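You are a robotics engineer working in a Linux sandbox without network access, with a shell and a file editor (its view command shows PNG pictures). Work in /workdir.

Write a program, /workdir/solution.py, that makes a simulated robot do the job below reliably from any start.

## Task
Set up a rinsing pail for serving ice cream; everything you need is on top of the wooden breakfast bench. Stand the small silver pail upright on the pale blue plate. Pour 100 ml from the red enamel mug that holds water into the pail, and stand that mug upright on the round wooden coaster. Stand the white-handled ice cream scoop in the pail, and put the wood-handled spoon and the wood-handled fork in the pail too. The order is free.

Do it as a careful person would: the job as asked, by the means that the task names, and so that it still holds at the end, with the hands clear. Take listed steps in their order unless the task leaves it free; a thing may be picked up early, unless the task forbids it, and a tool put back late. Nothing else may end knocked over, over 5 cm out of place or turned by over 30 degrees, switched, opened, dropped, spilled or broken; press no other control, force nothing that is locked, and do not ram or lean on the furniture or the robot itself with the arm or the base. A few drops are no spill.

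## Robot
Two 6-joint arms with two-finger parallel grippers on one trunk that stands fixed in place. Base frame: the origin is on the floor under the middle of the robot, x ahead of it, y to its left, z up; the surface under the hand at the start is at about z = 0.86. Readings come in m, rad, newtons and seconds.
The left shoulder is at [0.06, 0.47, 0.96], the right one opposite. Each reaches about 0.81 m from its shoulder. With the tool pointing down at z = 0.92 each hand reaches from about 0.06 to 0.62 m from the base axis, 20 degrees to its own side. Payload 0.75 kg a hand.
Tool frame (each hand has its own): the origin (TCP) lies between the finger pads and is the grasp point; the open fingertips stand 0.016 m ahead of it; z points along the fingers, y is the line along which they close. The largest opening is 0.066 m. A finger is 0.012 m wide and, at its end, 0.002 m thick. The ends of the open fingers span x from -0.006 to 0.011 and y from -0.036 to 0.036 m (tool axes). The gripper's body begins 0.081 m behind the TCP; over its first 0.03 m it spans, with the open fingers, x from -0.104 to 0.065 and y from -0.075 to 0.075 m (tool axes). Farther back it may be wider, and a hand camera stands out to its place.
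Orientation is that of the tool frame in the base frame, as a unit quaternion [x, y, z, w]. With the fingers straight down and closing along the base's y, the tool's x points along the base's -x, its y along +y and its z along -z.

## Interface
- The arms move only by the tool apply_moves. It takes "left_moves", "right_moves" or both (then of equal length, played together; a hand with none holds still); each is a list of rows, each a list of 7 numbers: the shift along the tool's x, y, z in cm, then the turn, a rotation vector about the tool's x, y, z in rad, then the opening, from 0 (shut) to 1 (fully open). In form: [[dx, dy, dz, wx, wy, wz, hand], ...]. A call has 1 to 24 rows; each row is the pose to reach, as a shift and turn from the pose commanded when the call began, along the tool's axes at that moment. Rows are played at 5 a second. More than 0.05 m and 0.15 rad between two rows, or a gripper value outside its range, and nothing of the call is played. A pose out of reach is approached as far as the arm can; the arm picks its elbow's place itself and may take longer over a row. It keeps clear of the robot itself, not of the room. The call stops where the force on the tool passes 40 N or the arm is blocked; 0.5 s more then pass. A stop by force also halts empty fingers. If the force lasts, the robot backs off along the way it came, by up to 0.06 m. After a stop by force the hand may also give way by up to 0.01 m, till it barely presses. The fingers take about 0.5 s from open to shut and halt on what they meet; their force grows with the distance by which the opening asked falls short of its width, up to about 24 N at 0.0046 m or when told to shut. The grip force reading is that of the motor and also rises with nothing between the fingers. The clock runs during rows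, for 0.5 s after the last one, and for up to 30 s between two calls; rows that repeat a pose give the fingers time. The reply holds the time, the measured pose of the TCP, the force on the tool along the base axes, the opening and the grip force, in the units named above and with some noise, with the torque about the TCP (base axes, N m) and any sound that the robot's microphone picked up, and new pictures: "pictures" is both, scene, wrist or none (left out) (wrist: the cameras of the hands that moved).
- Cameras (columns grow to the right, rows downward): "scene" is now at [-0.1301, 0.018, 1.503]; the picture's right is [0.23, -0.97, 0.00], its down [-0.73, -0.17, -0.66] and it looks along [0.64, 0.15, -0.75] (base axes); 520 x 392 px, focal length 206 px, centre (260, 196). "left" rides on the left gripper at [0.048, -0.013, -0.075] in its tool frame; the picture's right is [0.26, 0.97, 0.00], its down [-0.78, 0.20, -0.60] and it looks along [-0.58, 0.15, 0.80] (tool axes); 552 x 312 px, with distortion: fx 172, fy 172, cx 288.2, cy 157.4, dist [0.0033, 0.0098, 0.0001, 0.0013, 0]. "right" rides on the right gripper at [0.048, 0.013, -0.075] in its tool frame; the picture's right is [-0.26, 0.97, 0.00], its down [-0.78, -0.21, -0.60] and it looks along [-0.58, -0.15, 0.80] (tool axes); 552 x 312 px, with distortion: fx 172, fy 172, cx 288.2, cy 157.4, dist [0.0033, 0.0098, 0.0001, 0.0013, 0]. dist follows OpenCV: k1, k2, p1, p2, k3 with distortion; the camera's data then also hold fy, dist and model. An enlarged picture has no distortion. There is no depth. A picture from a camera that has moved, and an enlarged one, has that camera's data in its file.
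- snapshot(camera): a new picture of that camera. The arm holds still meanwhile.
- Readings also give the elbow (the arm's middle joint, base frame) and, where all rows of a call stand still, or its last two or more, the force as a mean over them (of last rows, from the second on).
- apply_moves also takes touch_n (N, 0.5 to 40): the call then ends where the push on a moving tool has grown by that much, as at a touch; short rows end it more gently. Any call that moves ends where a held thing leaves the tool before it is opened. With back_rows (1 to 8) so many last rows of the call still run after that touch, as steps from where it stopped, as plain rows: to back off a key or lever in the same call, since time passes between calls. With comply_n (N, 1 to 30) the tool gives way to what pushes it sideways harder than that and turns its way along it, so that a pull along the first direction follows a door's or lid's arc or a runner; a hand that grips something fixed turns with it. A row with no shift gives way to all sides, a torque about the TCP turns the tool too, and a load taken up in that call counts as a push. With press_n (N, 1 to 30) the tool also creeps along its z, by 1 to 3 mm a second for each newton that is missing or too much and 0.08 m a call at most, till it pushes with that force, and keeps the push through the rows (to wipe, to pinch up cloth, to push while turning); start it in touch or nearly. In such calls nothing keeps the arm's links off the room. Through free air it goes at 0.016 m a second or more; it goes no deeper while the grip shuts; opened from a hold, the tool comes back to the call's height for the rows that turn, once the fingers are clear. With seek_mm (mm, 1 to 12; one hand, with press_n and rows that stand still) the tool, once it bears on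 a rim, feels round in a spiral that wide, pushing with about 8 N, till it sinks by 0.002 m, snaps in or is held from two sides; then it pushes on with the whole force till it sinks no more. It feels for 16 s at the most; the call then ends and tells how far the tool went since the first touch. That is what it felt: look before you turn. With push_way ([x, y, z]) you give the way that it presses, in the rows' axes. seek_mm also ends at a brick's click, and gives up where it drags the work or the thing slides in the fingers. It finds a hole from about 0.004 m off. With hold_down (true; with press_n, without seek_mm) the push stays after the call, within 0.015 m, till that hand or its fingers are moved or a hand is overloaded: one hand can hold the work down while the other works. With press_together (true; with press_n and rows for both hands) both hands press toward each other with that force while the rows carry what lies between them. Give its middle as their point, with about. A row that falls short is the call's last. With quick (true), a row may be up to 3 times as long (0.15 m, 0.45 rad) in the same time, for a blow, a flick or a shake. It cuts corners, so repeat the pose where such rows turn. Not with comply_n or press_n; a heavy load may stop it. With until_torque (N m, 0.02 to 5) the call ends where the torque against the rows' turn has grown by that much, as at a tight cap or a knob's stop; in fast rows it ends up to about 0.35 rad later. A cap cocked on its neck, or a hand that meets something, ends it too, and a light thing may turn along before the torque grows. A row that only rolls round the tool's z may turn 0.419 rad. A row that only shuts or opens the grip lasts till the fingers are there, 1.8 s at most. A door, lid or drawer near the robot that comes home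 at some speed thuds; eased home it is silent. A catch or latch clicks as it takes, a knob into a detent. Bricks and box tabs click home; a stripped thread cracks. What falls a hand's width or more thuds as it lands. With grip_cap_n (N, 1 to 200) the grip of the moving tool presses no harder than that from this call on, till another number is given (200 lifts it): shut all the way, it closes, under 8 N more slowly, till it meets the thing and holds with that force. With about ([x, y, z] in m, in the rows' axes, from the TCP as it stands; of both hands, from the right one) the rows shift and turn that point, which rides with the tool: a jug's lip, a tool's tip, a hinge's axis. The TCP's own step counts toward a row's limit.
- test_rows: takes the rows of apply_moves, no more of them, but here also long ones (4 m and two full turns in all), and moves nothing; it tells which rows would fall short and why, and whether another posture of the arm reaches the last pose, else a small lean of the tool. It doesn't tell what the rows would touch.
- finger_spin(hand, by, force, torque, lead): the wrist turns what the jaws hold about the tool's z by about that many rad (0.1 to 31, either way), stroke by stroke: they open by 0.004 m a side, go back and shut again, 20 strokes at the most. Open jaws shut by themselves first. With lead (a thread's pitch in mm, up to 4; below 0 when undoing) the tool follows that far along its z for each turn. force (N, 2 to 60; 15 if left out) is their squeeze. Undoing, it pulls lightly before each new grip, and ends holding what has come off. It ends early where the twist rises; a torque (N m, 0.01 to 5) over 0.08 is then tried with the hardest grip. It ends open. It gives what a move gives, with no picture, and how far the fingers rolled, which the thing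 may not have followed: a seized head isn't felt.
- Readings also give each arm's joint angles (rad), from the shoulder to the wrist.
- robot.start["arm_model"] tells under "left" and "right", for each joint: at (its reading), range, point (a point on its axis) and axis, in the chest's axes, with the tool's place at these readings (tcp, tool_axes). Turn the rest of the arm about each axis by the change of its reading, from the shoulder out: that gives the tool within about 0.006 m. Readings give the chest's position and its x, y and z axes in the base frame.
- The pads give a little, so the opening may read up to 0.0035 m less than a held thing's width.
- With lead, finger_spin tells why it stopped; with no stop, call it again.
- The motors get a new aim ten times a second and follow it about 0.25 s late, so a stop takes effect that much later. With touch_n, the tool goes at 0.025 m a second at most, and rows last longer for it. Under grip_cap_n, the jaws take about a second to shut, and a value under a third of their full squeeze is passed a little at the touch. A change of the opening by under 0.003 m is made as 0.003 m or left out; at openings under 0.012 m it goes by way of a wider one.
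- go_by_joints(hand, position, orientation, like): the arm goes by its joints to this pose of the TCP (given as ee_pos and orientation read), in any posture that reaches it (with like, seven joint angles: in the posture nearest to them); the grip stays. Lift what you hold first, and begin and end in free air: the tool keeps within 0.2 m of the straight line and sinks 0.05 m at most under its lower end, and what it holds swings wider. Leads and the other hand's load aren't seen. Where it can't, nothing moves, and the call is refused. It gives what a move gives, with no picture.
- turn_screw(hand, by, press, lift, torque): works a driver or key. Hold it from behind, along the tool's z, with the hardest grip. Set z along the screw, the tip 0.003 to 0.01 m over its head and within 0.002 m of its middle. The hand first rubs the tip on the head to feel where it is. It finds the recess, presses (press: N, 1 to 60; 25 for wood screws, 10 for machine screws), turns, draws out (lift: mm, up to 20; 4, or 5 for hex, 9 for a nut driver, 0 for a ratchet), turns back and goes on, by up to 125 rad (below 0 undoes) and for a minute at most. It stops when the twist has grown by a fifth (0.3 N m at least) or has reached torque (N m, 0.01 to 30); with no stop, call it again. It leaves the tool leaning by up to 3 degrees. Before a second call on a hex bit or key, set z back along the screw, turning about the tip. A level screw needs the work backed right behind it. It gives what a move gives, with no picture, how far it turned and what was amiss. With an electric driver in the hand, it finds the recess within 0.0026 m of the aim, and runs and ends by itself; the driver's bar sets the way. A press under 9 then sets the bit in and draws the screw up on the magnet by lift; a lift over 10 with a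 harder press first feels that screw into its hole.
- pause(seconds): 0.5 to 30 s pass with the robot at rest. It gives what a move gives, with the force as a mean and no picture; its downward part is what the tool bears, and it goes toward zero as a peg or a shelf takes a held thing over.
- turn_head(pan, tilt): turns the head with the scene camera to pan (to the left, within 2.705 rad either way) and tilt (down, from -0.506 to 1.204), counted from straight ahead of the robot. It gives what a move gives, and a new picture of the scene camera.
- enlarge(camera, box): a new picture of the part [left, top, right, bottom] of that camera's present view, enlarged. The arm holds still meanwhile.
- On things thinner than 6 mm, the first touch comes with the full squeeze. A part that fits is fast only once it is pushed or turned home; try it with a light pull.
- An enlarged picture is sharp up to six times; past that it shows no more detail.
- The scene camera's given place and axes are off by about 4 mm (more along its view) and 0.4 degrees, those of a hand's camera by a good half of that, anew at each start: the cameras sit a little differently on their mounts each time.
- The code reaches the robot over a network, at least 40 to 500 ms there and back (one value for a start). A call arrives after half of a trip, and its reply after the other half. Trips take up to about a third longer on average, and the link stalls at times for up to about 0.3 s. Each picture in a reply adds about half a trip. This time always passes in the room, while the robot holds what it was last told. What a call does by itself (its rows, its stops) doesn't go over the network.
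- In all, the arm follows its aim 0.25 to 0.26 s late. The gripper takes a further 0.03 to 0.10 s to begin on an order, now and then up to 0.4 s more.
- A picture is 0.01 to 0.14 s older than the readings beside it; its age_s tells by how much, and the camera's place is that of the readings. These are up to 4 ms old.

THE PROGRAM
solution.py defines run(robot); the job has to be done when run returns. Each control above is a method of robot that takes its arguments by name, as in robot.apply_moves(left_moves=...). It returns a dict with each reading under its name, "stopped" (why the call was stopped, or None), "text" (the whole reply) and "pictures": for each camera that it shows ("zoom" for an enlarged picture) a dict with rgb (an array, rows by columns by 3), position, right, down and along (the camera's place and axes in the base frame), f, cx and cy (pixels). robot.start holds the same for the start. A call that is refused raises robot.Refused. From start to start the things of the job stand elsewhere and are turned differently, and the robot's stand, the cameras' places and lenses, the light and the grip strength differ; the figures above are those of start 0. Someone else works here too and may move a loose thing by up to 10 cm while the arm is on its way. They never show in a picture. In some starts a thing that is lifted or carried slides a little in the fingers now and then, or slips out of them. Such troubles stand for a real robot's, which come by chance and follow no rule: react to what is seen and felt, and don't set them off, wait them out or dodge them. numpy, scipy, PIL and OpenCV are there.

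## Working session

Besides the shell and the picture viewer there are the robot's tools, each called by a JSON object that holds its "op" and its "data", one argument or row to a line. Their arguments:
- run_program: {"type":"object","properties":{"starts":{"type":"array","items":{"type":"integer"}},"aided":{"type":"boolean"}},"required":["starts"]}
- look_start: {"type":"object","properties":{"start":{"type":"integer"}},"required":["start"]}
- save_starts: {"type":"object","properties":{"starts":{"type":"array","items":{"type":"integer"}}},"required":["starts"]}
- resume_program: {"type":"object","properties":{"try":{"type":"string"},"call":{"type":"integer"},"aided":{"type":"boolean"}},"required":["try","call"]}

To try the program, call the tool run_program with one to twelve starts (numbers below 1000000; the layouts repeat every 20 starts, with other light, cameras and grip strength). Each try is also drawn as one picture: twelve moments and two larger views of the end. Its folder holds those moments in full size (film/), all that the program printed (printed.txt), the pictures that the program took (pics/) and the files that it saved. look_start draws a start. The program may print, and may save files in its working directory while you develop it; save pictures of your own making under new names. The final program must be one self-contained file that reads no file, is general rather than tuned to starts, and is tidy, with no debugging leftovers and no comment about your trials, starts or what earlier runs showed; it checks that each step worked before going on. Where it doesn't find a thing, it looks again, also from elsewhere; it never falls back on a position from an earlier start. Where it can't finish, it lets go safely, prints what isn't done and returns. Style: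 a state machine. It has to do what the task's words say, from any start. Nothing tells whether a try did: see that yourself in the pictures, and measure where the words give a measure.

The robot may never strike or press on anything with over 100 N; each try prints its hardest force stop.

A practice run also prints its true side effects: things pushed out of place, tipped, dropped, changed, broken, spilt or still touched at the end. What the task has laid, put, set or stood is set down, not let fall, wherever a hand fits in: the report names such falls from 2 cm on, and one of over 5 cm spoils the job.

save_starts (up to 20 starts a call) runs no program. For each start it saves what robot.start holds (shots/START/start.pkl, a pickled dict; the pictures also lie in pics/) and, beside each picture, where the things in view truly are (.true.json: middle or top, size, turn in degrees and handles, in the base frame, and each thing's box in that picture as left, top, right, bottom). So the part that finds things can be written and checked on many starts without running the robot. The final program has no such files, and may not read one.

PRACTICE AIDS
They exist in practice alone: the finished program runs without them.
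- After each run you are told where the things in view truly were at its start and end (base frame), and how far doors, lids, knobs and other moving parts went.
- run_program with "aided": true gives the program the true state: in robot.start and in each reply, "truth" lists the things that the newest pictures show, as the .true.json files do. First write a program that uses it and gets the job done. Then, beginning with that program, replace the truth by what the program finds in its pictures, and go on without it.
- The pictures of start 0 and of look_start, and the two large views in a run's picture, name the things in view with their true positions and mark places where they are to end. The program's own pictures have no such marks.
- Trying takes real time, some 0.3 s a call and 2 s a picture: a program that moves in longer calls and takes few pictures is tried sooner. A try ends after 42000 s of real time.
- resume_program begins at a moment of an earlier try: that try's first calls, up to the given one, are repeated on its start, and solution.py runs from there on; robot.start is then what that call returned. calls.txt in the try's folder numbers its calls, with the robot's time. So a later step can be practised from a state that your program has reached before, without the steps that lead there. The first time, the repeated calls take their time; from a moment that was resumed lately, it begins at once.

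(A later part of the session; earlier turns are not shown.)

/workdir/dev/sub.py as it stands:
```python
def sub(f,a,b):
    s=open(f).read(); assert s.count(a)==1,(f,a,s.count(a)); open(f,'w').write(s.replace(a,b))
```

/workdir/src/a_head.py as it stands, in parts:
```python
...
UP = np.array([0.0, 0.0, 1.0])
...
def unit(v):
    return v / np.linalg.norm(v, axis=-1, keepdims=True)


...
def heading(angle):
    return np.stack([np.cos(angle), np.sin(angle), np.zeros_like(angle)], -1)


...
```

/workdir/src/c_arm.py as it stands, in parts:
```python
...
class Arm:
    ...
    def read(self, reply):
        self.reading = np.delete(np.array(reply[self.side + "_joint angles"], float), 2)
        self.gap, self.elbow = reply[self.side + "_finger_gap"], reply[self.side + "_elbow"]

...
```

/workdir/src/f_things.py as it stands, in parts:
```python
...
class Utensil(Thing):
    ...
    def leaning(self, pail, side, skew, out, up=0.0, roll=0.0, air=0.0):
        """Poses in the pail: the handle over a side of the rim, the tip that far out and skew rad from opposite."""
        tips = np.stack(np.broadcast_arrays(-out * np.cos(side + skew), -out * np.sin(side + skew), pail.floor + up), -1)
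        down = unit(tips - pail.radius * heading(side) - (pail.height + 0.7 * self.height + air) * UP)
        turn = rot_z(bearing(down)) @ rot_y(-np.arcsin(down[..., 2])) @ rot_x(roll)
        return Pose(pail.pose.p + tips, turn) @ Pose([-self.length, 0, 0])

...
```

```bash
cd /workdir && cat src/h_job.py
```

```text
# ---------------------------------------------------------------- the job

class World:
    """Where the things were last seen."""

    AREA = (0.12, 0.64, -0.6, 0.8)

    def __init__(self):
        self.mats = self.plate, self.coaster = [Plate(), Coaster()]
        self.vessels = self.pail, self.mug = [Pail(), Mug()]
        self.utensils = make_utensils()
        self.things = self.mats + self.vessels + self.utensils
        self.front, self.back, self.eye = np.inf, 0.0, None

    def ground(self, point):
        return max([BENCH_Z] + [mat.top[2] for mat in self.mats if mat.pose and apart(point, mat.top) < mat.radius])

    def space(self, *left_out):
        return Space([thing for thing in self.things if thing.pose and thing not in left_out], self.back)

    def locate(self, thing, view, area=AREA):
        """Looks for a thing in a picture and notes where it is. False if it is not there."""
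        for other in self.vessels + (self.utensils if thing in self.utensils else []):
            if other.pose and other is not thing:
                view = other.hiding(view)
        found = False
        if thing.inside:
            score, pose = thing.match_inside(view, self.pail)
            if score > 0.22:
                thing.pose, found = pose, True
                view = thing.hiding(view)
        elif thing in self.mats and thing.pose:
            found = any(vessel.pose and apart(vessel.top, thing.top) < thing.radius for vessel in self.vessels)
        if thing.pose:
            area = (area[0], min(area[1], self.back + 0.02), *area[2:])
        score, pose = thing.match(view, area, self.ground if thing.hollow else lambda point: BENCH_Z)
        if score >= thing.enough and not (found and apart(pose.p, thing.pose.p) < 0.009):
            thing.pose, found = pose, True
        return found

    def note_extent(self):
        """The job's things show how far the bench comes forward, and the other things stand behind them."""
        known = [thing for thing in self.things if thing.pose and not thing.inside]
        self.front = min([self.front] + [thing.middle[0] for thing in known])
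        self.back = max([self.back] + [thing.points[:, 0].max() + 0.015 for thing in known])

    def done(self, thing, goal):
        if thing.hollow and thing.pose and goal.pose:
            return apart(thing.top, goal.top) < 0.3 * goal.radius
        return thing.inside


class Job:
    """The state machine: each state is a method that returns the next one."""

    MOST_ATTEMPTS, MOST_SETBACKS = 7, 30

    def __init__(self, robot):
        self.robot = robot
        self.arms = Arm(robot, "left"), Arm(robot, "right")
        self.eyes, self.world = Eyes(robot, self.arms), World()
        world = self.world
        self.steps = [(world.pail, world.plate), (world.mug, world.coaster)] + [(u, world.pail) for u in world.utensils]
        self.errand, self.missing = None, list(world.things)
        self.attempts, self.setbacks = collections.Counter(), 0
        self.filling, self.surplus, self.poured = None, None, False

    def run(self):
        state = self.prepare
        while state:
            try:
                state = state()
            except (Setback, self.robot.Refused) as trouble:
                print("Setback in %s: %s" % (state.__name__, trouble))
                state = self.recover

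    # States

    def prepare(self):
        """Calibrates cameras and arms."""
        for arm in self.arms:
            arm.jump(arm.PARK)
        self.eyes.turn_head(*self.eyes.HEAD)
        self.eyes.bench = self.eyes.survey()
        self.world.eye = self.eyes.bench.pose.p
        for arm in self.arms:
            usable = 0
            for posture in self.eyes.POSTURES:
                arm.swing(posture)
                usable += self.eyes.calibrate(arm)
            arm.jump(arm.PARK)
            if not usable:
                raise Setback("the %s camera could not be calibrated" % arm.side)
        return self.inspect

    def inspect(self):
        """Finds all things anew, which also shows whether the last step has worked."""
        self.errand, self.missing = None, self.world.things
        for _ in range(2):
            if self.missing:
                self.eyes.bench = view = self.eyes.survey()
                self.missing = [thing for thing in self.missing if not self.world.locate(thing, view)]
        self.world.note_extent()
        return self.search if self.missing else self.choose

    def search(self):
        """Looks for missing things through the hands' cameras."""
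        world = self.world
        spots = [thing.middle for thing in self.missing if thing.pose]
        for spot in spots + [np.array([0.36, y, BENCH_Z]) for y in (0.5, 0.2, -0.05, -0.3)]:
            if any(self.attempts[thing] < self.MOST_ATTEMPTS for thing in self.missing):
                arm = min(self.arms, key=lambda each: apart(each.chain.shoulder, spot))
                tools = self.eyes.lookouts(arm, spot)
                self.travel(arm, tools[np.argmin(strain(arm, tools) + world.space().cost(tools.map(hand_cloud(arm.gap))))])
                view = self.eyes.unblocked(self.eyes.hand_view(arm))
                sought = [thing for thing in world.things if thing in self.missing or thing.inside]
                found = [thing for thing in sought if world.locate(thing, view, around(spot, 0.2))]
                self.missing = [thing for thing in self.missing if thing not in found]
                self.park(arm)
        self.attempts.update(3 * self.missing)
        return self.choose

    def choose(self):
        """Plans the first open step that can be done."""
        world = self.world
        for thing, goal in self.open_steps():
            if thing in self.missing or goal in self.missing or self.attempts[thing] >= self.MOST_ATTEMPTS:
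                continue
            whim = 0.25 * self.attempts[thing]
            errand = (Errand if thing.hollow else Insertion)(thing, goal, world, self.arms).plan(whim)
            if errand.cost > 4.6:
                errand = min(errand, Relay(errand).plan(whim), key=lambda each: each.cost)
            if np.isfinite(errand.cost):
                self.errand = errand
                self.attempts[thing] += 1
                return self.measure if thing is world.mug and self.surplus is None else self.approach
        return self.finish

    def measure(self):
        """Reads the water level in the standing mug."""
        mug = self.world.mug
        view = self.eyes.close_up(mug.top, 2400)
        self.filling = mug.water(view, mug.refine(view, mug.pose)[1])
        return self.approach

    def approach(self):
        """Brings the open hand over the thing and then round it, looking each time whether it is still there."""
        errand = self.errand
        arm, thing = errand.arm, errand.thing
        arm.opening = thing.opening / arm.MAX_GAP
        self.travel(arm, errand.hover(errand.grasp))
        self.eyes.calibrate(arm)
        self.confirm(arm, thing)
        near = errand.hover(errand.grasp).toward(errand.grasp, 0.4 if thing.height > 0.015 else 0.65)
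        arm.line(near, speed=0.06)
        arm.settle(near)
        self.confirm(arm, thing)
        if thing.height > 0.015:
            arm.line(errand.grasp, speed=0.04)
        else:
            arm.line(errand.grasp.shifted(0.006 * UP), speed=0.04)
            arm.land(errand.grasp, 0.013)
        if not thing.hollow:
            self.confirm(arm, thing)
        return self.take

    def take(self):
        """Shuts the fingers and lifts the thing."""
        errand = self.errand
        arm, thing, grasp = errand.arm, errand.thing, errand.grasp
        arm.grip(thing.wall + 0.009)
        arm.grip(0, 3)
        if not 0.55 * thing.wall < arm.gap < thing.wall + 0.007:
            raise Setback("the fingers have missed the %s" % thing.name)
        squeeze = grasp.R[:, 1] * (grasp.R[:, 1] @ (arm.pose.p - grasp.p))
        errand.hold = arm.pose.inverse() @ thing.pose.shifted(squeeze)
        errand.held, arm.loaded, arm.least_gap = True, thing.hollow, min(0.7 * thing.wall, 0.92 * arm.gap)
        arm.line(arm.pose.shifted(0.025 * UP), speed=0.05)
        if not thing.hollow:
            arm.line(arm.pose.shifted(0.03 * UP), speed=0.07)
        return self.pour if self.pour_is_due() else self.carry

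    def pour(self):
        """Tilts the mug until only the surplus stays in it, and checks what is left."""
        arm, mug = self.errand.arm, self.world.mug
        pour = Pour(self.errand, self.world.pail)
        self.bear(pour.tool(0.0, pour.side))
        if self.has_moved(self.world.pail):
            return self.pour
        content = self.filling or self.gauge()
        if content is None:
            raise Setback("the water level cannot be seen")
        if self.surplus is None:
            self.surplus = content - WANTED_ML
        aim = self.surplus
        for _ in range(2):
            pour.run(mug.tilt_keeping(content) - 0.1, mug.tilt_keeping(aim))
            content = self.gauge() or 0.0
            self.poured = content < self.surplus + 25
            if self.poured:
                break
            aim -= 0.6 * (content - self.surplus)
        return self.carry

    def carry(self):
        """Takes the thing to its goal and lowers it there."""
        errand = self.errand
        release = errand.release()
        self.bear(release.shifted(errand.entry(release @ errand.hold)))
        if self.has_moved(errand.goal):
            return self.carry
        if isinstance(errand, Insertion):
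            self.insert(release)
        else:
            self.set_down(release)
        return self.let_go

    def put_back(self):
        """Returns the thing to where it was taken from."""
        self.bear(self.errand.grasp.shifted(0.03 * UP))
        self.set_down(self.errand.grasp)
        return self.let_go

    def let_go(self):
        """Opens the hand and takes the arm out of the way."""
        errand = self.errand
        arm, thing = errand.arm, errand.thing
        errand.held, arm.loaded, arm.least_gap = False, False, -1.0
        if not arm.opening:
            arm.grip(thing.wall + 0.009)
        arm.grip(thing.opening)
        ways_out = [arm.pose.backed(0.05), arm.pose.shifted(0.04 * UP), arm.pose]
        arm.line(max(ways_out, key=lambda pose: min(0, arm.chain.room(arm.chain.inverse(pose)))), speed=0.06)
        self.park(arm)
        return self.inspect

    def recover(self):
        """Decides how to go on after a setback."""
        errand = self.errand
        self.setbacks += 1 if errand else 5
        if errand is None:
            return self.finish if self.setbacks > self.MOST_SETBACKS else self.choose if self.world.back else self.prepare
        errand.setbacks += 1
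        arm = errand.arm
        if not errand.held or arm.gap < 0.0012 or errand.setbacks > 6:
            return self.let_go if self.setbacks <= self.MOST_SETBACKS or errand.held else self.finish
        if arm.gap < arm.least_gap:
            arm.least_gap = 0.0012
            errand.hold = errand.hold.shifted(0.022 * errand.thing.hollow * UP)
            if errand.thing is not self.world.pail:
                return self.put_back
        elif errand.setbacks < 2 and self.pour_is_due():
            return self.pour
        return self.carry if errand.setbacks < 4 else self.put_back

    def finish(self):
        """Tells what is not done."""
        undone = ["the %s is not %s the %s" % (thing.name, "on" if thing.hollow else "in", goal.name)
                  for thing, goal in self.steps if not self.world.done(thing, goal)]
        undone += ["the %s cannot be seen" % thing.name for thing in self.missing]
        undone += [] if self.poured else ["the water is not poured"]
        print("Not done: %s." % "; ".join(undone) if undone else "The rinsing pail is set up.")

    # Checks and motions that the states share

    def open_steps(self):
        return [(thing, goal) for thing, goal in self.steps
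                if not self.world.done(thing, goal) or thing is self.world.mug and not self.poured]

    def pour_is_due(self):
        return self.errand.thing is self.world.mug and not self.poured and self.world.pail not in self.missing

    def confirm(self, arm, thing):
        """Makes sure through the hand's camera that a thing is where it was."""
        score, pose = thing.refine(arm.blocking(self.eyes.hand_view(arm)), thing.pose)
        grasp = self.errand.grasp.p
        if score < 0.42 * thing.enough or apart(pose.map(thing.pose.inverse().map(grasp)), grasp) > 0.012:
            raise Setback("the %s has been moved" % thing.name)

    def has_moved(self, goal):
        before = goal.top
        self.world.locate(goal, self.eyes.unblocked(self.eyes.close_up(goal.middle, 800)), around(before, 0.12))
        return apart(goal.top, before) > 0.009

    def gauge(self):
        """The millilitres in the held mug, roughly, or None."""
        arm, mug = self.errand.arm, self.world.mug
        arm.wait(1.0)
        return mug.water(arm.blocking(self.eyes.hand_view(arm)), arm.pose @ self.errand.hold)

    def travel(self, arm, target, load=np.zeros((0, 3)), left_out=None):
        """Swings an arm to a pose, in an arch high enough to clear what stands on the bench."""
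        space, start, end = self.world.space(left_out), arm.joints, arm.solve(target)
        cloud, times = np.r_[hand_cloud(arm.gap), load], np.linspace(0, 1, 40)

        def shortfall(arch):
            points = arm.chain.forward(arched(start, end, arch, times)).map(cloud)
            free = np.minimum(space.clearance(points), points[..., 2].min(1) - BENCH_Z)
            free -= space.intrusion(points + (0.03, 0, -0.06))
            wanted = np.minimum(0.03, np.minimum(free[0] + 0.2 * times, free[-1] + 0.2 * (1 - times)) - 0.004)
            return max(0, (wanted - free).max()) + 0.002 * arch

        arm.swing(end, min(np.arange(0, 0.8, 0.1), key=shortfall))

    def park(self, arm):
        self.travel(arm, arm.chain.forward(arm.PARK + (0.1, 0, 0, 0, 0, 0)))
        arm.jump(arm.PARK)

    def bear(self, target):
        """Brings the loaded tool to a pose; a vessel stays upright and goes just over what is in its way."""
        arm, thing, hold = self.errand.arm, self.errand.thing, self.errand.hold
        if thing.hollow:
            space, start, end = self.world.space(thing), arm.pose @ hold, target @ hold
            for z in max(start.p[2], end.p[2]) + np.arange(0, 0.16, 0.005):
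                lifted, arrived = (pose.shifted((z - pose.p[2]) * UP) for pose in (start, end))
                if space.clearance(lifted.toward(arrived, np.linspace(0, 1, 20)).map(thing.cloud)).min() > 0.018:
                    break
            arm.line(lifted @ hold.inverse(), hold, speed=0.07)
            arm.line(arrived @ hold.inverse(), hold, speed=0.08, turn=0.4)
            arm.line(target, speed=0.06)
        else:
            self.travel(arm, target, hold.map(thing.cloud), thing)
        arm.settle(target)

    def set_down(self, release):
        arm, thing = self.errand.arm, self.errand.thing
        arm.line(release.shifted(0.012 * UP), speed=0.04)
        arm.land(release, 0.03)
        thing.pose = release @ self.errand.hold

    def insert(self, release):
        arm, thing = self.errand.arm, self.errand.thing
        above = arm.pose
        try:
            arm.line(release, speed=0.045)
            if arm.pose.p[2] > release.p[2] + 0.009:
                raise Setback("the %s has met something in the pail" % thing.name)
        except Setback:
            if arm.gap > arm.least_gap:
                arm.line(above, speed=0.06)
            else:
                thing.pose = release @ self.errand.hold
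            raise
        thing.pose = release @ self.errand.hold
```

```bash
cd /workdir && cat src/d_eyes.py src/e_find.py; cat exp/common.py exp/aid.py; cat dev/mk.sh dev/sub.py
```

```text
def wood_grain(rgb, valid):
    """The bench's grain with even contrast, and where there is wood to show it."""
    red, green, blue = np.moveaxis(blur(rgb, 1.0), -1, 0)
    wood = valid & (red > 70) & (red > 1.15 * blue) & (green > blue) & (green > 0.5 * red)
    wood = cv2.erode(wood.astype(np.uint8), disc(3)).astype(np.float32)
    shade = np.log(rgb[..., 1:].mean(-1) + 10) * wood
    fine, coarse = (blur(shade, s) / (blur(wood, s) + 1e-4) for s in (1.0, 3.5))
    detail = (fine - coarse) * wood
    return (detail / np.sqrt(blur(detail ** 2, 6) + 0.004 ** 2)).astype(np.float32), wood


def match_patches(reference, grain, wood, reach, half=18):
    """Cells of one grain picture and the cells of the reference that look the same."""
    pairs, edge = [], half + reach
    for r in range(edge, grain.shape[0] - edge, 14):
        for c in range(edge, grain.shape[1] - edge, 14):
            patch = np.s_[r - half:r + half + 1, c - half:c + half + 1]
            if wood[patch].mean() < 0.75:
                continue
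            s = cv2.matchTemplate(reference[r - edge:r + edge + 1, c - edge:c + edge + 1], grain[patch], cv2.TM_CCORR)
            i, j = np.unravel_index(s.argmax(), s.shape)
            if s[i, j] > 0.3 * grain[patch].size and 0 < i < 2 * reach and 0 < j < 2 * reach:
                pairs.append((r, c, r + i - reach + vertex(*s[i - 1:i + 2, j]),
                              c + j - reach + vertex(*s[i, j - 1:j + 2])))
    return np.array(pairs).reshape(-1, 4).T


def vertex(before, peak, after):
    """Where the parabola through three evenly spaced values has its top."""
    return 0.5 * (after - before) / np.maximum(2 * peak - before - after, 1e-9)


def on_bench(camera, rays):
    d = rays @ camera.R.T
    return (camera.p + d * (BENCH_Z - camera.p[2]) / d[:, 2:])[:, :2]


def nudge(pose, error):
    return pose @ Pose(error[..., :3], rot(error[..., 3:]))


class Eyes:
    """Takes pictures, and calibrates cameras and joints by the wood grain that all cameras see."""

    HEAD = (0.2, 0.9)
    POSTURES = np.array([[-0.15, -0.05, 1.55, -0.45, 1.95, -1.25], [0.95, -0.8, 2.35, -0.9, 1.35, -1.0],
                         [1.0, 0.35, 1.15, -0.75, 1.95, -1.95], [0.7, 0.1, 1.6, 0.95, 0.9, 1.3],
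                         [-0.15, -0.05, 1.5, 0.15, 2.0, 0.85]])
    SCENE_SPREAD = [0.004, 0.004, 0.01, 0.005, 0.005, 0.005]
    JOINT_SPREAD = [0.012, 0.005, 0.008, 0.035, 0.022, 0.045]
    HAND_SPREAD = [0.002, 0.002, 0.003, 0.003, 0.003, 0.003]
    MOUNT_SPREAD = [0.002, 0.002, 0.001, 0.005, 0.005, 0.001]
    SPREAD = np.array(SCENE_SPREAD + 2 * (JOINT_SPREAD + HAND_SPREAD + MOUNT_SPREAD))
    PART = {"left": slice(6, 24), "right": slice(24, 42)}

    def __init__(self, robot, arms):
        self.robot, self.arms = robot, arms
        self.errors = np.zeros(len(self.SPREAD))
        self.ties, self.bench, self.frame = [], None, None
        self.random = np.random.default_rng(0)

    def scene_view(self, picture):
        view = View(picture)
        view.pose = nudge(view.given, self.errors[:6])
        return view

    def hand_camera(self, arm, reading, given, errors):
        offsets, camera, mount = errors[self.PART[arm.side]].reshape(3, 6)
        tool = Chain(arm.side, mount).forward(reading + offsets)
        return nudge(tool @ arm.nominal.forward(reading).inverse() @ given, camera)

    def enlarged(self, camera, frame, point, focal):
        half = frame.size / 2 * frame.f / focal
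        middle = np.clip(frame.project(point), half, frame.size - half)
        return self.robot.enlarge(camera=camera, box=np.r_[middle - half, middle + half].tolist())["pictures"]["zoom"]

    def hand_view(self, arm, point=None, focal=None):
        """A picture of a hand's camera; enlarged to that focal length round a point if one is given."""
        arm.wait(0.5)
        view = View(self.robot.snapshot(camera=arm.side)["pictures"][arm.side])
        view.pose = self.hand_camera(arm, arm.reading, view.given, self.errors)
        if focal:
            view = View(self.enlarged(arm.side, view, point, focal))
            view.pose = self.hand_camera(arm, arm.reading, view.given, self.errors)
        return view

    def turn_head(self, pan, tilt):
        self.frame = self.scene_view(self.robot.turn_head(pan=pan, tilt=tilt)["pictures"]["scene"])

    def close_up(self, point, focal):
        """A picture of the scene camera, enlarged to that focal length round a point."""
        return self.scene_view(self.enlarged("scene", self.frame, point, focal))

    def survey(self):
        """One wide, sharp picture of the bench as far as the arms reach."""
        return stitch([self.close_up([0.385, y, BENCH_Z], 760) for y in (0.6, 0.22, -0.1, -0.4)])

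    def unblocked(self, view):
        """The view without what the arms hide."""
        return self.arms[0].blocking(self.arms[1].blocking(view))

    def lookouts(self, arm, point):
        """Tool poses from which the hand's camera looks steeply down on a point."""
        start = self.robot.start
        tool = Pose(start[arm.side + "_ee_pos"], Rotation.from_quat(start[arm.side + "_orientation"]).as_matrix())
        side, tilt, roll = combinations(all_round(12), (0.2, 0.4, 0.6), all_round(12)).T
        camera = Pose(point, rot_z(side) @ rot_y(math.pi - tilt) @ rot_z(roll)) @ Pose(-0.32 * UP, rot_x(-0.45))
        return camera @ View(start["pictures"][arm.side]).pose.inverse() @ tool

    def tie_points(self, view, tcp):
        """Rays of a hand picture and the places on the surveyed bench that they show."""
        ahead = view.at_height(view.project(tcp), BENCH_Z) - tcp
        x, y = tcp[:2] + 0.7 * np.clip(ahead[:2], -0.1, 0.1)
        grid = Grid(x - 0.17, x + 0.17, y - 0.2, y + 0.2, 0.001)
        reference = wood_grain(*grid.plan(self.bench, BENCH_Z))[0]
        given, error, spread = view.pose, np.zeros(6), np.repeat([0.012, 0.06], 3)

        def moved(e):
            return given.turned(rot(e[3:]), tcp).shifted(e[:3])

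        def miss(e):
            return (on_bench(moved(e), rays) - places[:, :2]) / (0.0006, 0.0012)

        for reach in (36, 8, 3):
            r, c, true_r, true_c = match_patches(reference, *wood_grain(*grid.plan(view, BENCH_Z)), reach)
            if len(r) < 25:
                return None
            rays = (grid.place(r, c, BENCH_Z) - view.pose.p) @ view.pose.R
            places = grid.place(true_r, true_c, BENCH_Z)
            if not error.any():
                now = miss(error)
                slope = np.stack([(miss(1e-5 * e) - now) / 1e-5 for e in np.eye(6)], -1)
                guesses = []
                for trio in self.random.integers(len(r), size=(400, 3)):
                    J = slope[trio].reshape(-1, 6)
                    guesses.append(-np.linalg.solve(J.T @ J + np.diag(4 / spread ** 2), J.T @ now[trio].ravel()))
                error = max(guesses, key=lambda e: np.exp(-(miss(e) ** 2).sum(1) / 18).sum())
            error = least_squares(lambda e: np.r_[miss(e).ravel(), e / spread], error, loss="cauchy",
                                  f_scale=1.5, x_scale=spread).x
            view.pose = moved(error)
        good = np.flatnonzero(np.linalg.norm(miss(error), axis=1) < 2)
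        if len(good) < max(35, 0.85 * len(rays)):
            return None
        good = self.random.permutation(good)[:40]
        return rays[good], places[good]

    def calibrate(self, arm):
        """Adds what a hand's camera sees now to the calibration. False if it saw too little wood."""
        view = self.hand_view(arm)
        points = self.tie_points(view, arm.pose.p)
        if points is None:
            return False
        scene = self.bench
        self.ties.append((arm, arm.reading, view.given, points[0], scene.given, (points[1] - scene.pose.p) @ scene.pose.R))

        def misses(errors):
            parts = [on_bench(self.hand_camera(a, reading, hand, errors), hand_rays)
                     - on_bench(nudge(head, errors[:6]), head_rays)
                     for a, reading, hand, hand_rays, head, head_rays in self.ties]
            return np.r_[np.concatenate(parts).ravel() / 0.0012, errors / self.SPREAD]

        self.errors = least_squares(misses, self.errors, x_scale=self.SPREAD, loss="soft_l1", f_scale=3, max_nfev=12).x
        for each in self.arms:
            each.offsets, _, mount = self.errors[self.PART[each.side]].reshape(3, 6)
            each.chain = Chain(each.side, mount)
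        scene.pose = nudge(scene.given, self.errors[:6])
        return True


def ramp(value, zero, one):
    return np.clip((value - zero) / (one - zero), 0, 1).astype(np.float32)


class Colours:
    """How much each pixel of a picture looks like each material, judged against the bench's wood."""

    def __init__(self, rgb):
        red, green, blue = np.moveaxis(blur(rgb, 0.6) + 4, -1, 0)
        wood = (red > 70) & (red > 1.25 * blue) & (green > 1.1 * blue) & (green > 0.6 * red) & (red < 2.8 * blue)
        if wood.sum() < 200:
            wood = red > 0
        coolness = np.log(blue / red)
        coolness = 1 - coolness / min(-0.3, np.median(coolness[wood]))
        hue = np.log(green / blue) / np.maximum(np.log(red / blue), 0.1)
        tinge = hue - np.median(hue[wood])
        self.shade = np.log(blur(rgb, 0.6) + 15)
        self.light = light = green / np.median(green[wood])
        self.grey = ramp(coolness, 0.35, 0.7) * ramp(light, 0.06, 0.1)
        self.pale = self.grey * ramp(light, 0.35, 0.7)
        self.red = ramp(green / red, 0.58, 0.45) * ramp((green - blue) / red, 0.3, 0.2)
        self.brown = ramp(light, 1.2, 0.8) * ramp(coolness, 0.8, 0.5) * ramp(hue, 0.2, 0.3) * ramp(tinge, 0.0, -0.07)
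        self.wood = ramp(np.abs(coolness + 0.2), 0.95, 0.8) * ramp(light, 0.15, 0.25) * ramp(np.abs(tinge), 0.25, 0.15)


def ring_candidates(view, z, radius, area, count=10, step=0.002):
    """Middles of the level circles at height z along which the picture's edges run best."""
    grid = Grid(area[0] - radius, area[1] + radius, area[2] - radius, area[3] + radius, step)
    rgb, valid = grid.plan(view, z)
    shade = np.log(blur(rgb, 0.6) + 15)
    slope = cv2.Sobel(shade, -1, 0, 1) / 8 + 1j * cv2.Sobel(shade, -1, 1, 0) / 8
    edges = valid * (slope ** 2).sum(-1) / ((np.abs(slope) ** 2).sum(-1) + 0.1 ** 2)
    n = int(radius / step) + 4
    offset = np.arange(-n, n + 1)[:, None] + 1j * np.arange(-n, n + 1) + 1e-9
    band = np.exp(-0.5 * (np.abs(offset) - radius / step) ** 2)
    kernel = band / band.sum() * (offset / np.abs(offset)) ** 2
    score = sum(cv2.filter2D(part(edges).astype(np.float32), -1, part(kernel), borderType=cv2.BORDER_CONSTANT)
                for part in (np.real, np.imag))
    rows, columns = np.nonzero(score == cv2.dilate(score, disc(6)))
    best = np.argsort(-score[rows, columns])[:count]
    return grid.place(rows[best], columns[best], z)


def search(score, guesses, steps):
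    """Narrows in on the parameters with the best score(parameters, slack). Gives that score and them."""
    random = np.random.default_rng(0)
    for width in (3, 2.5, 2, 1.5, 1, 0.7, 0.5, 0.3, 0.2, 0):
        scores = score(guesses, 0.0014 + 0.0005 * width)
        order = np.argsort(-scores)[:12]
        best = guesses[order]
        guesses = np.r_[best, np.resize(best, (240, len(steps))) + width * random.normal(0, steps, (240, len(steps)))]
    return scores[order[0]], best[0]


def edge(view, points, across):
    """How clearly, from 0 to 1, the colour differs on the two sides of points."""
    step = view.at(view.colours.shade, points + across) - view.at(view.colours.shade, points - across)
    step = np.linalg.norm(step - 0.6 * step.mean(-1, keepdims=True), axis=-1)
    return step / np.hypot(step, 0.15)


def outward(view, curves):
    """The directions in which curves that run anticlockwise are crossed in the picture."""
    return unit(np.cross(curves - view.pose.p, np.gradient(curves, axis=1)))


def seen_mean(seen, values):
    """The mean of values over the points that are seen; it counts for less where these are few."""
    return (values * seen).sum(1) / np.maximum(seen.sum(1), 0.5 * seen.shape[1])


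def around(point, reach):
    return point[0] - reach, point[0] + reach, point[1] - reach, point[1] + reach
import pickle, time, traceback
class Rec:
    def __init__(s, robot):
        s.r=robot; s.start=robot.start; s.Refused=robot.Refused; s.log=[('start',{},s.strip(robot.start))]; s.notes=[]
    def strip(s,r):
        d={k:v for k,v in r.items() if k!='pictures'}
        d['pictures']={c:{a:b for a,b in p.items() if a!='rgb'} for c,p in r.get('pictures',{}).items()}
        return d
    def __getattr__(s,n):
        f=getattr(s.r,n)
        def g(**k):
            try: r=f(**k)
            except s.Refused as e:
                s.log.append((n,k,{'refused':str(e),'pictures':{}})); raise
            s.log.append((n,k,s.strip(r))); return r
        return g
    def note(s,*a): s.notes.append((len(s.log)-1,)+a)
def run(robot):
    np.set_printoptions(precision=4,suppress=True,linewidth=200)
    rec=Rec(robot)
    try: main(rec)
    except Exception: print(traceback.format_exc())
    finally: pickle.dump((rec.log,rec.notes),open('log.pkl','wb'))
def main(robot):
    job=Job(robot)
    def hook(name):
        f=getattr(job,name)
        def g(*a,**k):
            e=job.errand
            robot.note('state',name,dict(errors=job.eyes.errors.copy(),poses={t.name:(t.pose.p,t.pose.R) for t in job.world.things if t.pose},thing=e and e.thing.name,arm=e and e.arm and e.arm.side,hold=e and e.hold and (e.hold.p,e.hold.R),kind=type(e).__name__,cost=e and e.cost,filling=job.filling,missing=[t.name for t in job.missing]))
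            out=f(*a,**k)
            if name in('gauge','has_moved'): robot.note('result',name,out)
            return out
        g.__name__=name
        setattr(job,name,g)
    for n,f in list(vars(Job).items()):
        if callable(f) and n not in('run','__init__','open_steps','pour_is_due'): hook(n)
    try: job.run()
    finally: robot.note('errors',job.eyes.errors.copy())
#!/bin/bash
# usage: mk.sh files...  -> solution.py
cd /workdir; cat "$@" > solution.py; python3 -m py_compile solution.py
def sub(f,a,b):
    s=open(f).read(); assert s.count(a)==1,(f,a,s.count(a)); open(f,'w').write(s.replace(a,b))
```

```bash
cd /workdir; cat dev/pl1.py dev/chk.py dev/S.py
```

```text
# offline planning over all layouts
exec(open('/workdir/dev/S.py').read())
class FA:
    def __init__(s,side): s.side=side; s.chain=Chain(side)
ARMS=[FA('left'),FA('right')]
def world_of(k):
    T={o['name']:o for o in json.load(open('/workdir/shots/%d/pics/000_scene.true.json'%k))['things']}
    w=World(); w.eye=np.array([-.13,.018,1.5])
    for t in w.things: t.pose=true_pose(t,T[NAMES[t.name]])
    w.note_extent(); return w
def finish(e):
    e.arm.pose=e.grasp; return e.release()@e.hold
def stance(w,t,p):
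    tip=p.map([t.length,0,0])-w.pail.pose.p; s=np.linspace(-.25,.1,351); pts=p.map(np.outer(s,[1,0,0]))-w.pail.pose.p
    side=bearing(pts[np.abs(apart(pts,0)-.0675).argmin()]); return side,wrap(bearing(-tip)-side),apart(tip,0)
def utensils(w,out,limit=4.6):
    tot=[]
    for t in w.utensils:
        e=Insertion(t,w.pail,w,ARMS).plan(0); pre=''; c0=e.cost
        if e.cost>limit:
            r=Relay(e).plan(0); pre='(%.1f) R%.1f '%(e.cost,r.cost)
            if r.cost<e.cost: t.pose=finish(r); e=Insertion(t,w.pail,w,ARMS).plan(0)
        tot.append((min(c0,5),min(e.cost,6)))
        if e.cost>99: out.append(t.name+pre+' NONE'); continue
        p=finish(e); side,skew,o=stance(w,t,p)
        cl=e.obstacles().clearance(np.concatenate([p.shifted(x*e.entry(p)).map(t.cloud) for x in np.linspace(0,1,25)]))
        hc=w.space(t).clearance((p@e.hold.inverse()).map(e.hand))
        out.append('%s %s%s %.1f s%d k%.1f r%d c%d h%d e%d u%d'%(t.name[:3],pre,e.arm.side[0],e.cost,np.degrees(side)%360,skew,np.degrees(np.arctan2(p.R[2,1],p.R[2,2])),1000*cl,1000*hc,-np.degrees(np.arcsin(p.R[2,0])),1000*(p.map([t.length,0,0])[2]-.8845)))
        t.pose=t.leaning(w.pail,side+.15*skew*t.wooden,(.45 if t.wooden else .65)*skew,0.047)
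    return tot
if __name__=='__main__' and len(sys.argv)>1:
  for k in range(int(sys.argv[1]),int(sys.argv[2])):
    t0=time.time(); w=world_of(k); out=[]
    for t,g in((w.pail,w.plate),(w.mug,w.coaster)):
        e=Errand(t,g,w,ARMS).plan(0); e.arm.pose=e.grasp; q=lambda p:e.arm.chain.inverse(p)[...,2].min()
        out.append('%s %.1f p%.2f q%.2f %.2f'%(e.arm.side[0],e.cost,np.arccos(-e.grasp.R[2,2]*.99999),q(e.grasp.shifted(.04*UP)),q(e.release().shifted(.024*UP))))
        if t is w.mug:
            try: P=Pour(e,w.pail); T=P.tool(P.TILTS,np.full(12,P.side)); Q=e.arm.chain.inverse(T); out.append('pour s%d q%.2f room%.2f cl%d'%(np.degrees(P.side),q(T),e.arm.chain.room(Q).min(),1000*w.space(t).clearance((T@e.hold).map(t.cloud)).min()))
            except Setback: out.append('NOPOUR')
        t.pose=finish(e)
    if len(sys.argv)<4: utensils(w,out)
    print(k,' | '.join(out),'%.0fs'%(time.time()-t0),flush=True)
# usage: chk.py RUNS : summary of each try and a sheet with the last view of pail and mug
exec(open('/workdir/dev/S.py').read())
ims=[]
for r in runs(*sys.argv[1:]):
    S=r.states(); last=S[-1][2]
    g=[n[3] and round(n[3]) for n in r.notes if n[1]=='result' and n[2]=='gauge']; mv=sum(bool(n[3]) for n in r.notes if n[1]=='result' and n[2]=='has_moved')
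    F=max(np.linalg.norm(e[2].get(s+'_force',0)) for e in r.log for s in('left','right'))
    tilt=max([np.degrees(np.arccos((r.tcp(i,'left')@Pose(*r.state_at(i)[2]['hold'])).R[2,2])) for i,e in enumerate(r.log) if e[0]=='pause' and e[1]['seconds']==2]+[0])
    print(r.name,'fill %.0f tilt %.1f gauge'%(last['filling'] or 0,tilt),g,'goalmoves',mv,'F%.0f'%F,' '.join('%s%s:%s%.1f'%(s[2]['thing'][:3],'R'*(s[2]['kind']=='Relay'),s[2]['arm'][0],s[2]['cost']) for s in r.states('approach')))
    v=r.sv(len(r.surveys())-1); P=last['poses']
    im=np.hstack([crop(v,P['mug'][0]+.03*UP,125,1.5)[:,80:-80],crop(v,P['pail'][0]+.07*UP,125,1.5)[:,15:-15]]); ims.append(text(np.ascontiguousarray(im),r.name))
sheet(ims,3)
import sys; sys.path.insert(0,'/workdir/dev')
from L import *
import time
for _f in sorted(glob.glob('/workdir/src/*.py')): exec(compile(open(_f).read(),_f,'exec'))
NAMES={'pail':'ice pail','plate':'dessert plate','mug':'enamel camping mug','coaster':'birch coaster','scoop':'ice cream scoop','spoon':'wood-handled spoon','fork':'wood-handled fork'}
class Run:
    def __init__(s,d):
        s.d=d=rundir(d); s.log,s.notes=load(d); s.name=os.path.basename(d)
        e=[n[2] for n in s.notes if n[1]=='errors']; s.err=e[-1] if e else np.zeros(42)
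        s.nt=4
        if len(s.err)==30: s.err=np.r_[s.err[:18],[0]*6,s.err[18:],[0]*6]; s.nt=5
        lay=int(d.split('start')[1].split('_')[0])%20
        T={o['name']:o for o in json.load(open('/workdir/shots/%d/pics/000_scene.true.json'%lay))['things']}
        s.T={k:T[v] for k,v in NAMES.items()}
    def idx(s,tag): return [n[0] for n in s.notes if n[1]==tag]
    def reading(s,i,side):
        while side+'_ee_pos' not in s.log[i][2]: i-=1
        return np.delete(np.array(s.log[i][2][side+'_joint angles']),2)
    def tcp(s,i,side):
        return Chain(side,s.err[Eyes.PART[side]][12:]).forward(s.reading(i,side)+s.err[Eyes.PART[side]][:6])
    def view(s,i):
        v=View(pic(s.d,s.log,i)); cam=s.log[i][1].get('camera','scene')
        if cam=='scene': v.pose=nudge(v.given,s.err[:6])
        else:
            own=s.err[Eyes.PART[cam]]; q=s.reading(i,cam); ch=Chain(cam)
            v.pose=nudge(s.tcp(i,cam)@ch.forward(q).inverse()@v.given,own[6:12])
        return v
    def survey(s,k=0):
        if s.idx('mosaic'): return stitch([s.view(j) for j in s.idx('mosaic')])
        i=s.idx('survey')[k]; return stitch([s.view(j) for j in range(i-s.nt+1,i+1)])
    def truth(s,i):
        T={o['name']:o for o in s.log[i][2].get('truth',[])}; return {k:T[v] for k,v in NAMES.items() if v in T}
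def runs(*pat): return [Run(d) for p in pat for d in sorted(glob.glob('/workdir/runs/%s*'%p))]
def circ(c,r,n=48):
    a=np.linspace(0,2*np.pi,n,endpoint=False); return np.asarray(c)+r*np.c_[np.cos(a),np.sin(a),0*a]
def dots(img,pix,col=(0,255,0),k=1):
    for u,v in (np.asarray(pix).reshape(-1,2)+0.5)*k-0.5:
        if 0<=u<img.shape[1]-1 and 0<=v<img.shape[0]-1: cv2.circle(img,(int(round(u*8)),int(round(v*8))),7,col,-1,cv2.LINE_AA,3)
    return img
class Replay:
    class Refused(Exception): pass
    class Over(BaseException): pass
    def __init__(s,r): s.run=r; s.i=0; s.start=s.reply(0)
    def reply(s,i):
        d=dict(s.run.log[i][2])
        if 'refused' in d: raise s.Refused(d['refused'])
        d['pictures']={c:pic(s.run.d,s.run.log,i,c) for c in d['pictures']}; return d
    def note(s,*a): pass
    def __getattr__(s,n):
        def g(**k):
            s.i+=1
            if s.i>=len(s.run.log) or s.run.log[s.i][0]!=n: raise s.Over('call %d: %s'%(s.i,n))
            return s.reply(s.i)
        return g
def wrap(a): return (a+math.pi)%(2*math.pi)-math.pi
def _states(s,name=None): return [(n[0],n[2],n[3]) for n in s.notes if n[1]=='state' and name in(None,n[2])]
def _state_at(s,i): return [x for x in s.states() if x[0]<i][-1]
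def _pics(s): return [i for i,e in enumerate(s.log) if e[2]['pictures'] and i>0]
Run.states=_states; Run.state_at=_state_at; Run.pics=_pics
def labelled(r,i):
    im=r.view(i).rgb.copy(); st=r.state_at(i); cv2.putText(im,'%d %s %s'%(i,st[1],st[2]['thing']),(25,20),0,0.55,(0,255,0),1,cv2.LINE_AA); return im
def _surveys(s):
    I=[i for i in s.pics() if s.log[i][0]=='enlarge' and abs(s.log[i][2]['pictures']['zoom']['f']-760)<8]
    return [I[k:k+4] for k in range(0,len(I),4)]
def _sv(s,k): return stitch([s.view(j) for j in s.surveys()[k]])
Run.surveys=_surveys; Run.sv=_sv
def crop(v,p,h=90,k=2):
    u,w=v.project(p).astype(int); im=cv2.copyMakeBorder(v.rgb,h,h,h,h,0)[max(w,0):max(w,0)+2*h,max(u,0):max(u,0)+2*h]
    return cv2.resize(im,None,fx=k,fy=k,interpolation=cv2.INTER_CUBIC)
def _truth_at(s,i):
    T=dict(s.T)
    for j in range(i+1): T.update(s.truth(j))
    return T
Run.truth_at=_truth_at
def true_pose(thing,t):
    c=np.array(t['centre'],float)
    if isinstance(thing,Utensil):
        if t.get('handles'):
            d=unit(c-np.array(t['handles'][0]))
        else: d=heading(np.radians(t['yaw']+90))
        return Pose(c,rot_z(bearing(d))@rot_y(-np.arcsin(d[2])))@Pose([-thing.length/2,0,0])
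    R=rot_z(np.radians(t['yaw']))
    if thing.name=='mug': c=c-0.0195*R[:,0]
    return Pose([c[0],c[1],t['foot_top_z'][0]],R)
def all_things(): return [Plate(),Coaster(),Pail(),Mug()]+make_utensils()
def _arm(s,i,side):
    while side+'_ee_pos' not in s.log[i][2]: i-=1
    a=Arm.__new__(Arm); a.side=side; e=s.err[Eyes.PART[side]]; a.offsets=e[:6]; a.chain=Chain(side,e[12:]); a.nominal=Chain(side); a.read(s.log[i][2]); return a
def _mview(s,i):
    v=s.view(i)
    for side in('left','right'): v=s.arm(i,side).blocking(v)
    return v
Run.arm=_arm; Run.mview=_mview
def _kind(s,i):
    p=list(s.log[i][2]['pictures'].values())[0]; return s.log[i][1].get('camera'),int(round(p['f'],-1))
Run.kind=_kind
def shade(v):
    im=v.rgb.copy(); m=v.sight<8; im[m]=im[m]*0.6+np.array([0,0,100]); return im
def draw(im,v,t,p,col=(0,255,0)):
    if isinstance(t,Utensil):
        sp=p.map(t.spine); ac=unit(np.cross(p.R[:,0],sp-v.pose.p)); half=ac*np.hypot(t.wide*(ac@p.R[:,1]),t.thick*(ac@p.R[:,2]))[:,None]; pts=np.r_[sp+half,sp-half]
    else: pts=t.rim(v,p[None])[0][0]
    s=v.sees(pts); dots(im,v.project(pts[s]),col); dots(im,v.project(pts[~s]),(255,0,255)); return im
def text(im,t): cv2.putText(im,t,(8,18),0,0.55,(255,255,0),1,cv2.LINE_AA); return im
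```

```bash
cd /workdir && export OMP_NUM_THREADS=1 OPENBLAS_NUM_THREADS=1 && python3 - <<'E'
exec(open('dev/sub.py').read())
sub('src/f_things.py',"""        down = unit(tips - pail.radius * heading(side) - (pail.height + 0.7 * self.height + air) * UP)
""","""        over = np.multiply.outer(pail.height + 0.7 * self.height + air, UP)
        down = unit(tips - pail.radius * heading(side) - over)
""")
E
(python3 dev/pl1.py 0 10 | cut -d'|' -f4- > /tmp/p0.txt &  python3 dev/pl1.py 10 20 | cut -d'|' -f4- > /tmp/p1.txt; wait); cat /tmp/p0.txt /tmp/p1.txt
```

```text
 sco l 2.6 s59 k0.9 r45 c40 h18 e50 u0 | for r 3.0 s285 k0.9 r-90 c23 h37 e54 u12 | spo r 3.7 s239 k0.9 r180 c10 h30 e55 u12 21s
 sco l 2.2 s59 k0.9 r45 c40 h19 e50 u0 | for r 3.1 s285 k0.9 r-90 c23 h37 e54 u12 | spo r 3.6 s239 k0.9 r180 c10 h30 e55 u12 20s
 sco l 2.3 s59 k0.9 r45 c40 h18 e50 u0 | for r 3.3 s300 k0.9 r-90 c19 h37 e54 u12 | spo r 4.2 s239 k0.9 r-135 c14 h32 e65 u24 20s
 sco l 2.5 s59 k0.9 r89 c40 h13 e50 u0 | for r 2.8 s300 k0.9 r-45 c18 h20 e42 u12 | spo r 3.5 s254 k0.9 r180 c11 h28 e55 u12 20s
 sco l 2.3 s44 k0.9 r0 c40 h21 e50 u0 | for r 3.1 s300 k0.9 r-135 c18 h39 e54 u12 | spo l 3.1 s255 k0.9 r0 c15 h24 e39 u24 21s
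 sco l 2.4 s59 k0.9 r45 c40 h18 e50 u0 | for r 3.1 s299 k0.9 r-135 c22 h30 e67 u0 | spo r 3.5 s254 k0.9 r180 c11 h28 e55 u12 19s
 sco l 2.2 s59 k0.9 r45 c40 h19 e50 u0 | for r 3.0 s285 k0.9 r-90 c23 h37 e54 u12 | spo r 3.5 s239 k0.9 r135 c16 h29 e52 u24 21s
 sco l 2.5 s59 k0.9 r89 c40 h13 e50 u0 | for r 3.0 s285 k0.9 r-90 c23 h37 e54 u12 | spo r 3.8 s239 k0.9 r135 c16 h19 e52 u24 20s
 sco l 2.7 s59 k0.9 r89 c40 h13 e50 u0 | for r 4.5 s299 k0.9 r-90 c26 h27 e51 u24 | spo (4.6) R4.4 l 3.2 s269 k0.9 r0 c18 h40 e52 u24 29s
 sco l 2.1 s59 k0.9 r45 c40 h19 e50 u0 | for r 3.1 s300 k0.9 r-90 c19 h37 e54 u12 | spo l 3.0 s269 k0.9 r0 c18 h40 e52 u24 18s
 sco l 2.4 s59 k0.9 r45 c40 h19 e50 u0 | for r 2.8 s300 k0.9 r-135 c15 h38 e57 u0 | spo r 3.6 s254 k0.9 r180 c11 h30 e55 u12 21s
 sco l 2.4 s59 k0.9 r89 c40 h13 e50 u0 | for r 3.1 s285 k0.9 r-90 c23 h37 e54 u12 | spo r 4.0 s314 k0.9 r-45 c13 h40 e65 u24 20s
 sco l 2.4 s59 k0.9 r45 c40 h18 e50 u0 | for r 2.9 s285 k0.9 r-135 c18 h38 e57 u0 | spo r 4.3 s314 k0.9 r-45 c13 h19 e65 u24 20s
 sco l 2.4 s59 k0.9 r45 c40 h18 e50 u0 | for r 3.0 s285 k0.9 r-90 c23 h37 e54 u12 | spo r 4.0 s329 k0.9 r-45 c12 h33 e65 u24 21s
 sco l 3.7 s14 k0.0 r0 c40 h10 e44 u12 | for r 4.1 s179 k-0.9 r45 c13 h30 e57 u0 | spo r 4.0 s180 k-0.9 r45 c11 h27 e52 u24 22s
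 sco l 2.5 s59 k0.9 r89 c40 h13 e50 u0 | for r 3.0 s285 k0.9 r-90 c23 h37 e54 u12 | spo r 4.0 s329 k0.9 r-45 c12 h33 e65 u24 20s
 sco l 2.3 s59 k0.9 r45 c40 h18 e50 u0 | for r 2.9 s285 k0.9 r-135 c18 h38 e57 u0 | spo r 4.1 s224 k0.9 r-135 c14 h40 e65 u24 21s
 sco l 2.4 s59 k0.9 r45 c40 h18 e50 u0 | for r 2.9 s285 k0.9 r-135 c18 h38 e57 u0 | spo r 3.6 s239 k0.9 r180 c10 h30 e55 u12 20s
 sco l 2.3 s59 k0.9 r45 c40 h18 e50 u0 | for r 3.1 s285 k0.9 r-90 c23 h37 e54 u12 | spo r 4.0 s329 k0.9 r-45 c12 h33 e65 u24 19s
 sco l 2.6 s59 k0.9 r89 c40 h13 e50 u0 | for r 2.8 s300 k0.9 r-45 c18 h20 e42 u12 | spo l 4.3 s254 k0.9 r0 c15 h18 e52 u24 18s
```

```bash
cd /workdir
dev/mk.sh src/*.py exp/common.py exp/aid.py && echo ok
```

```text
ok
```

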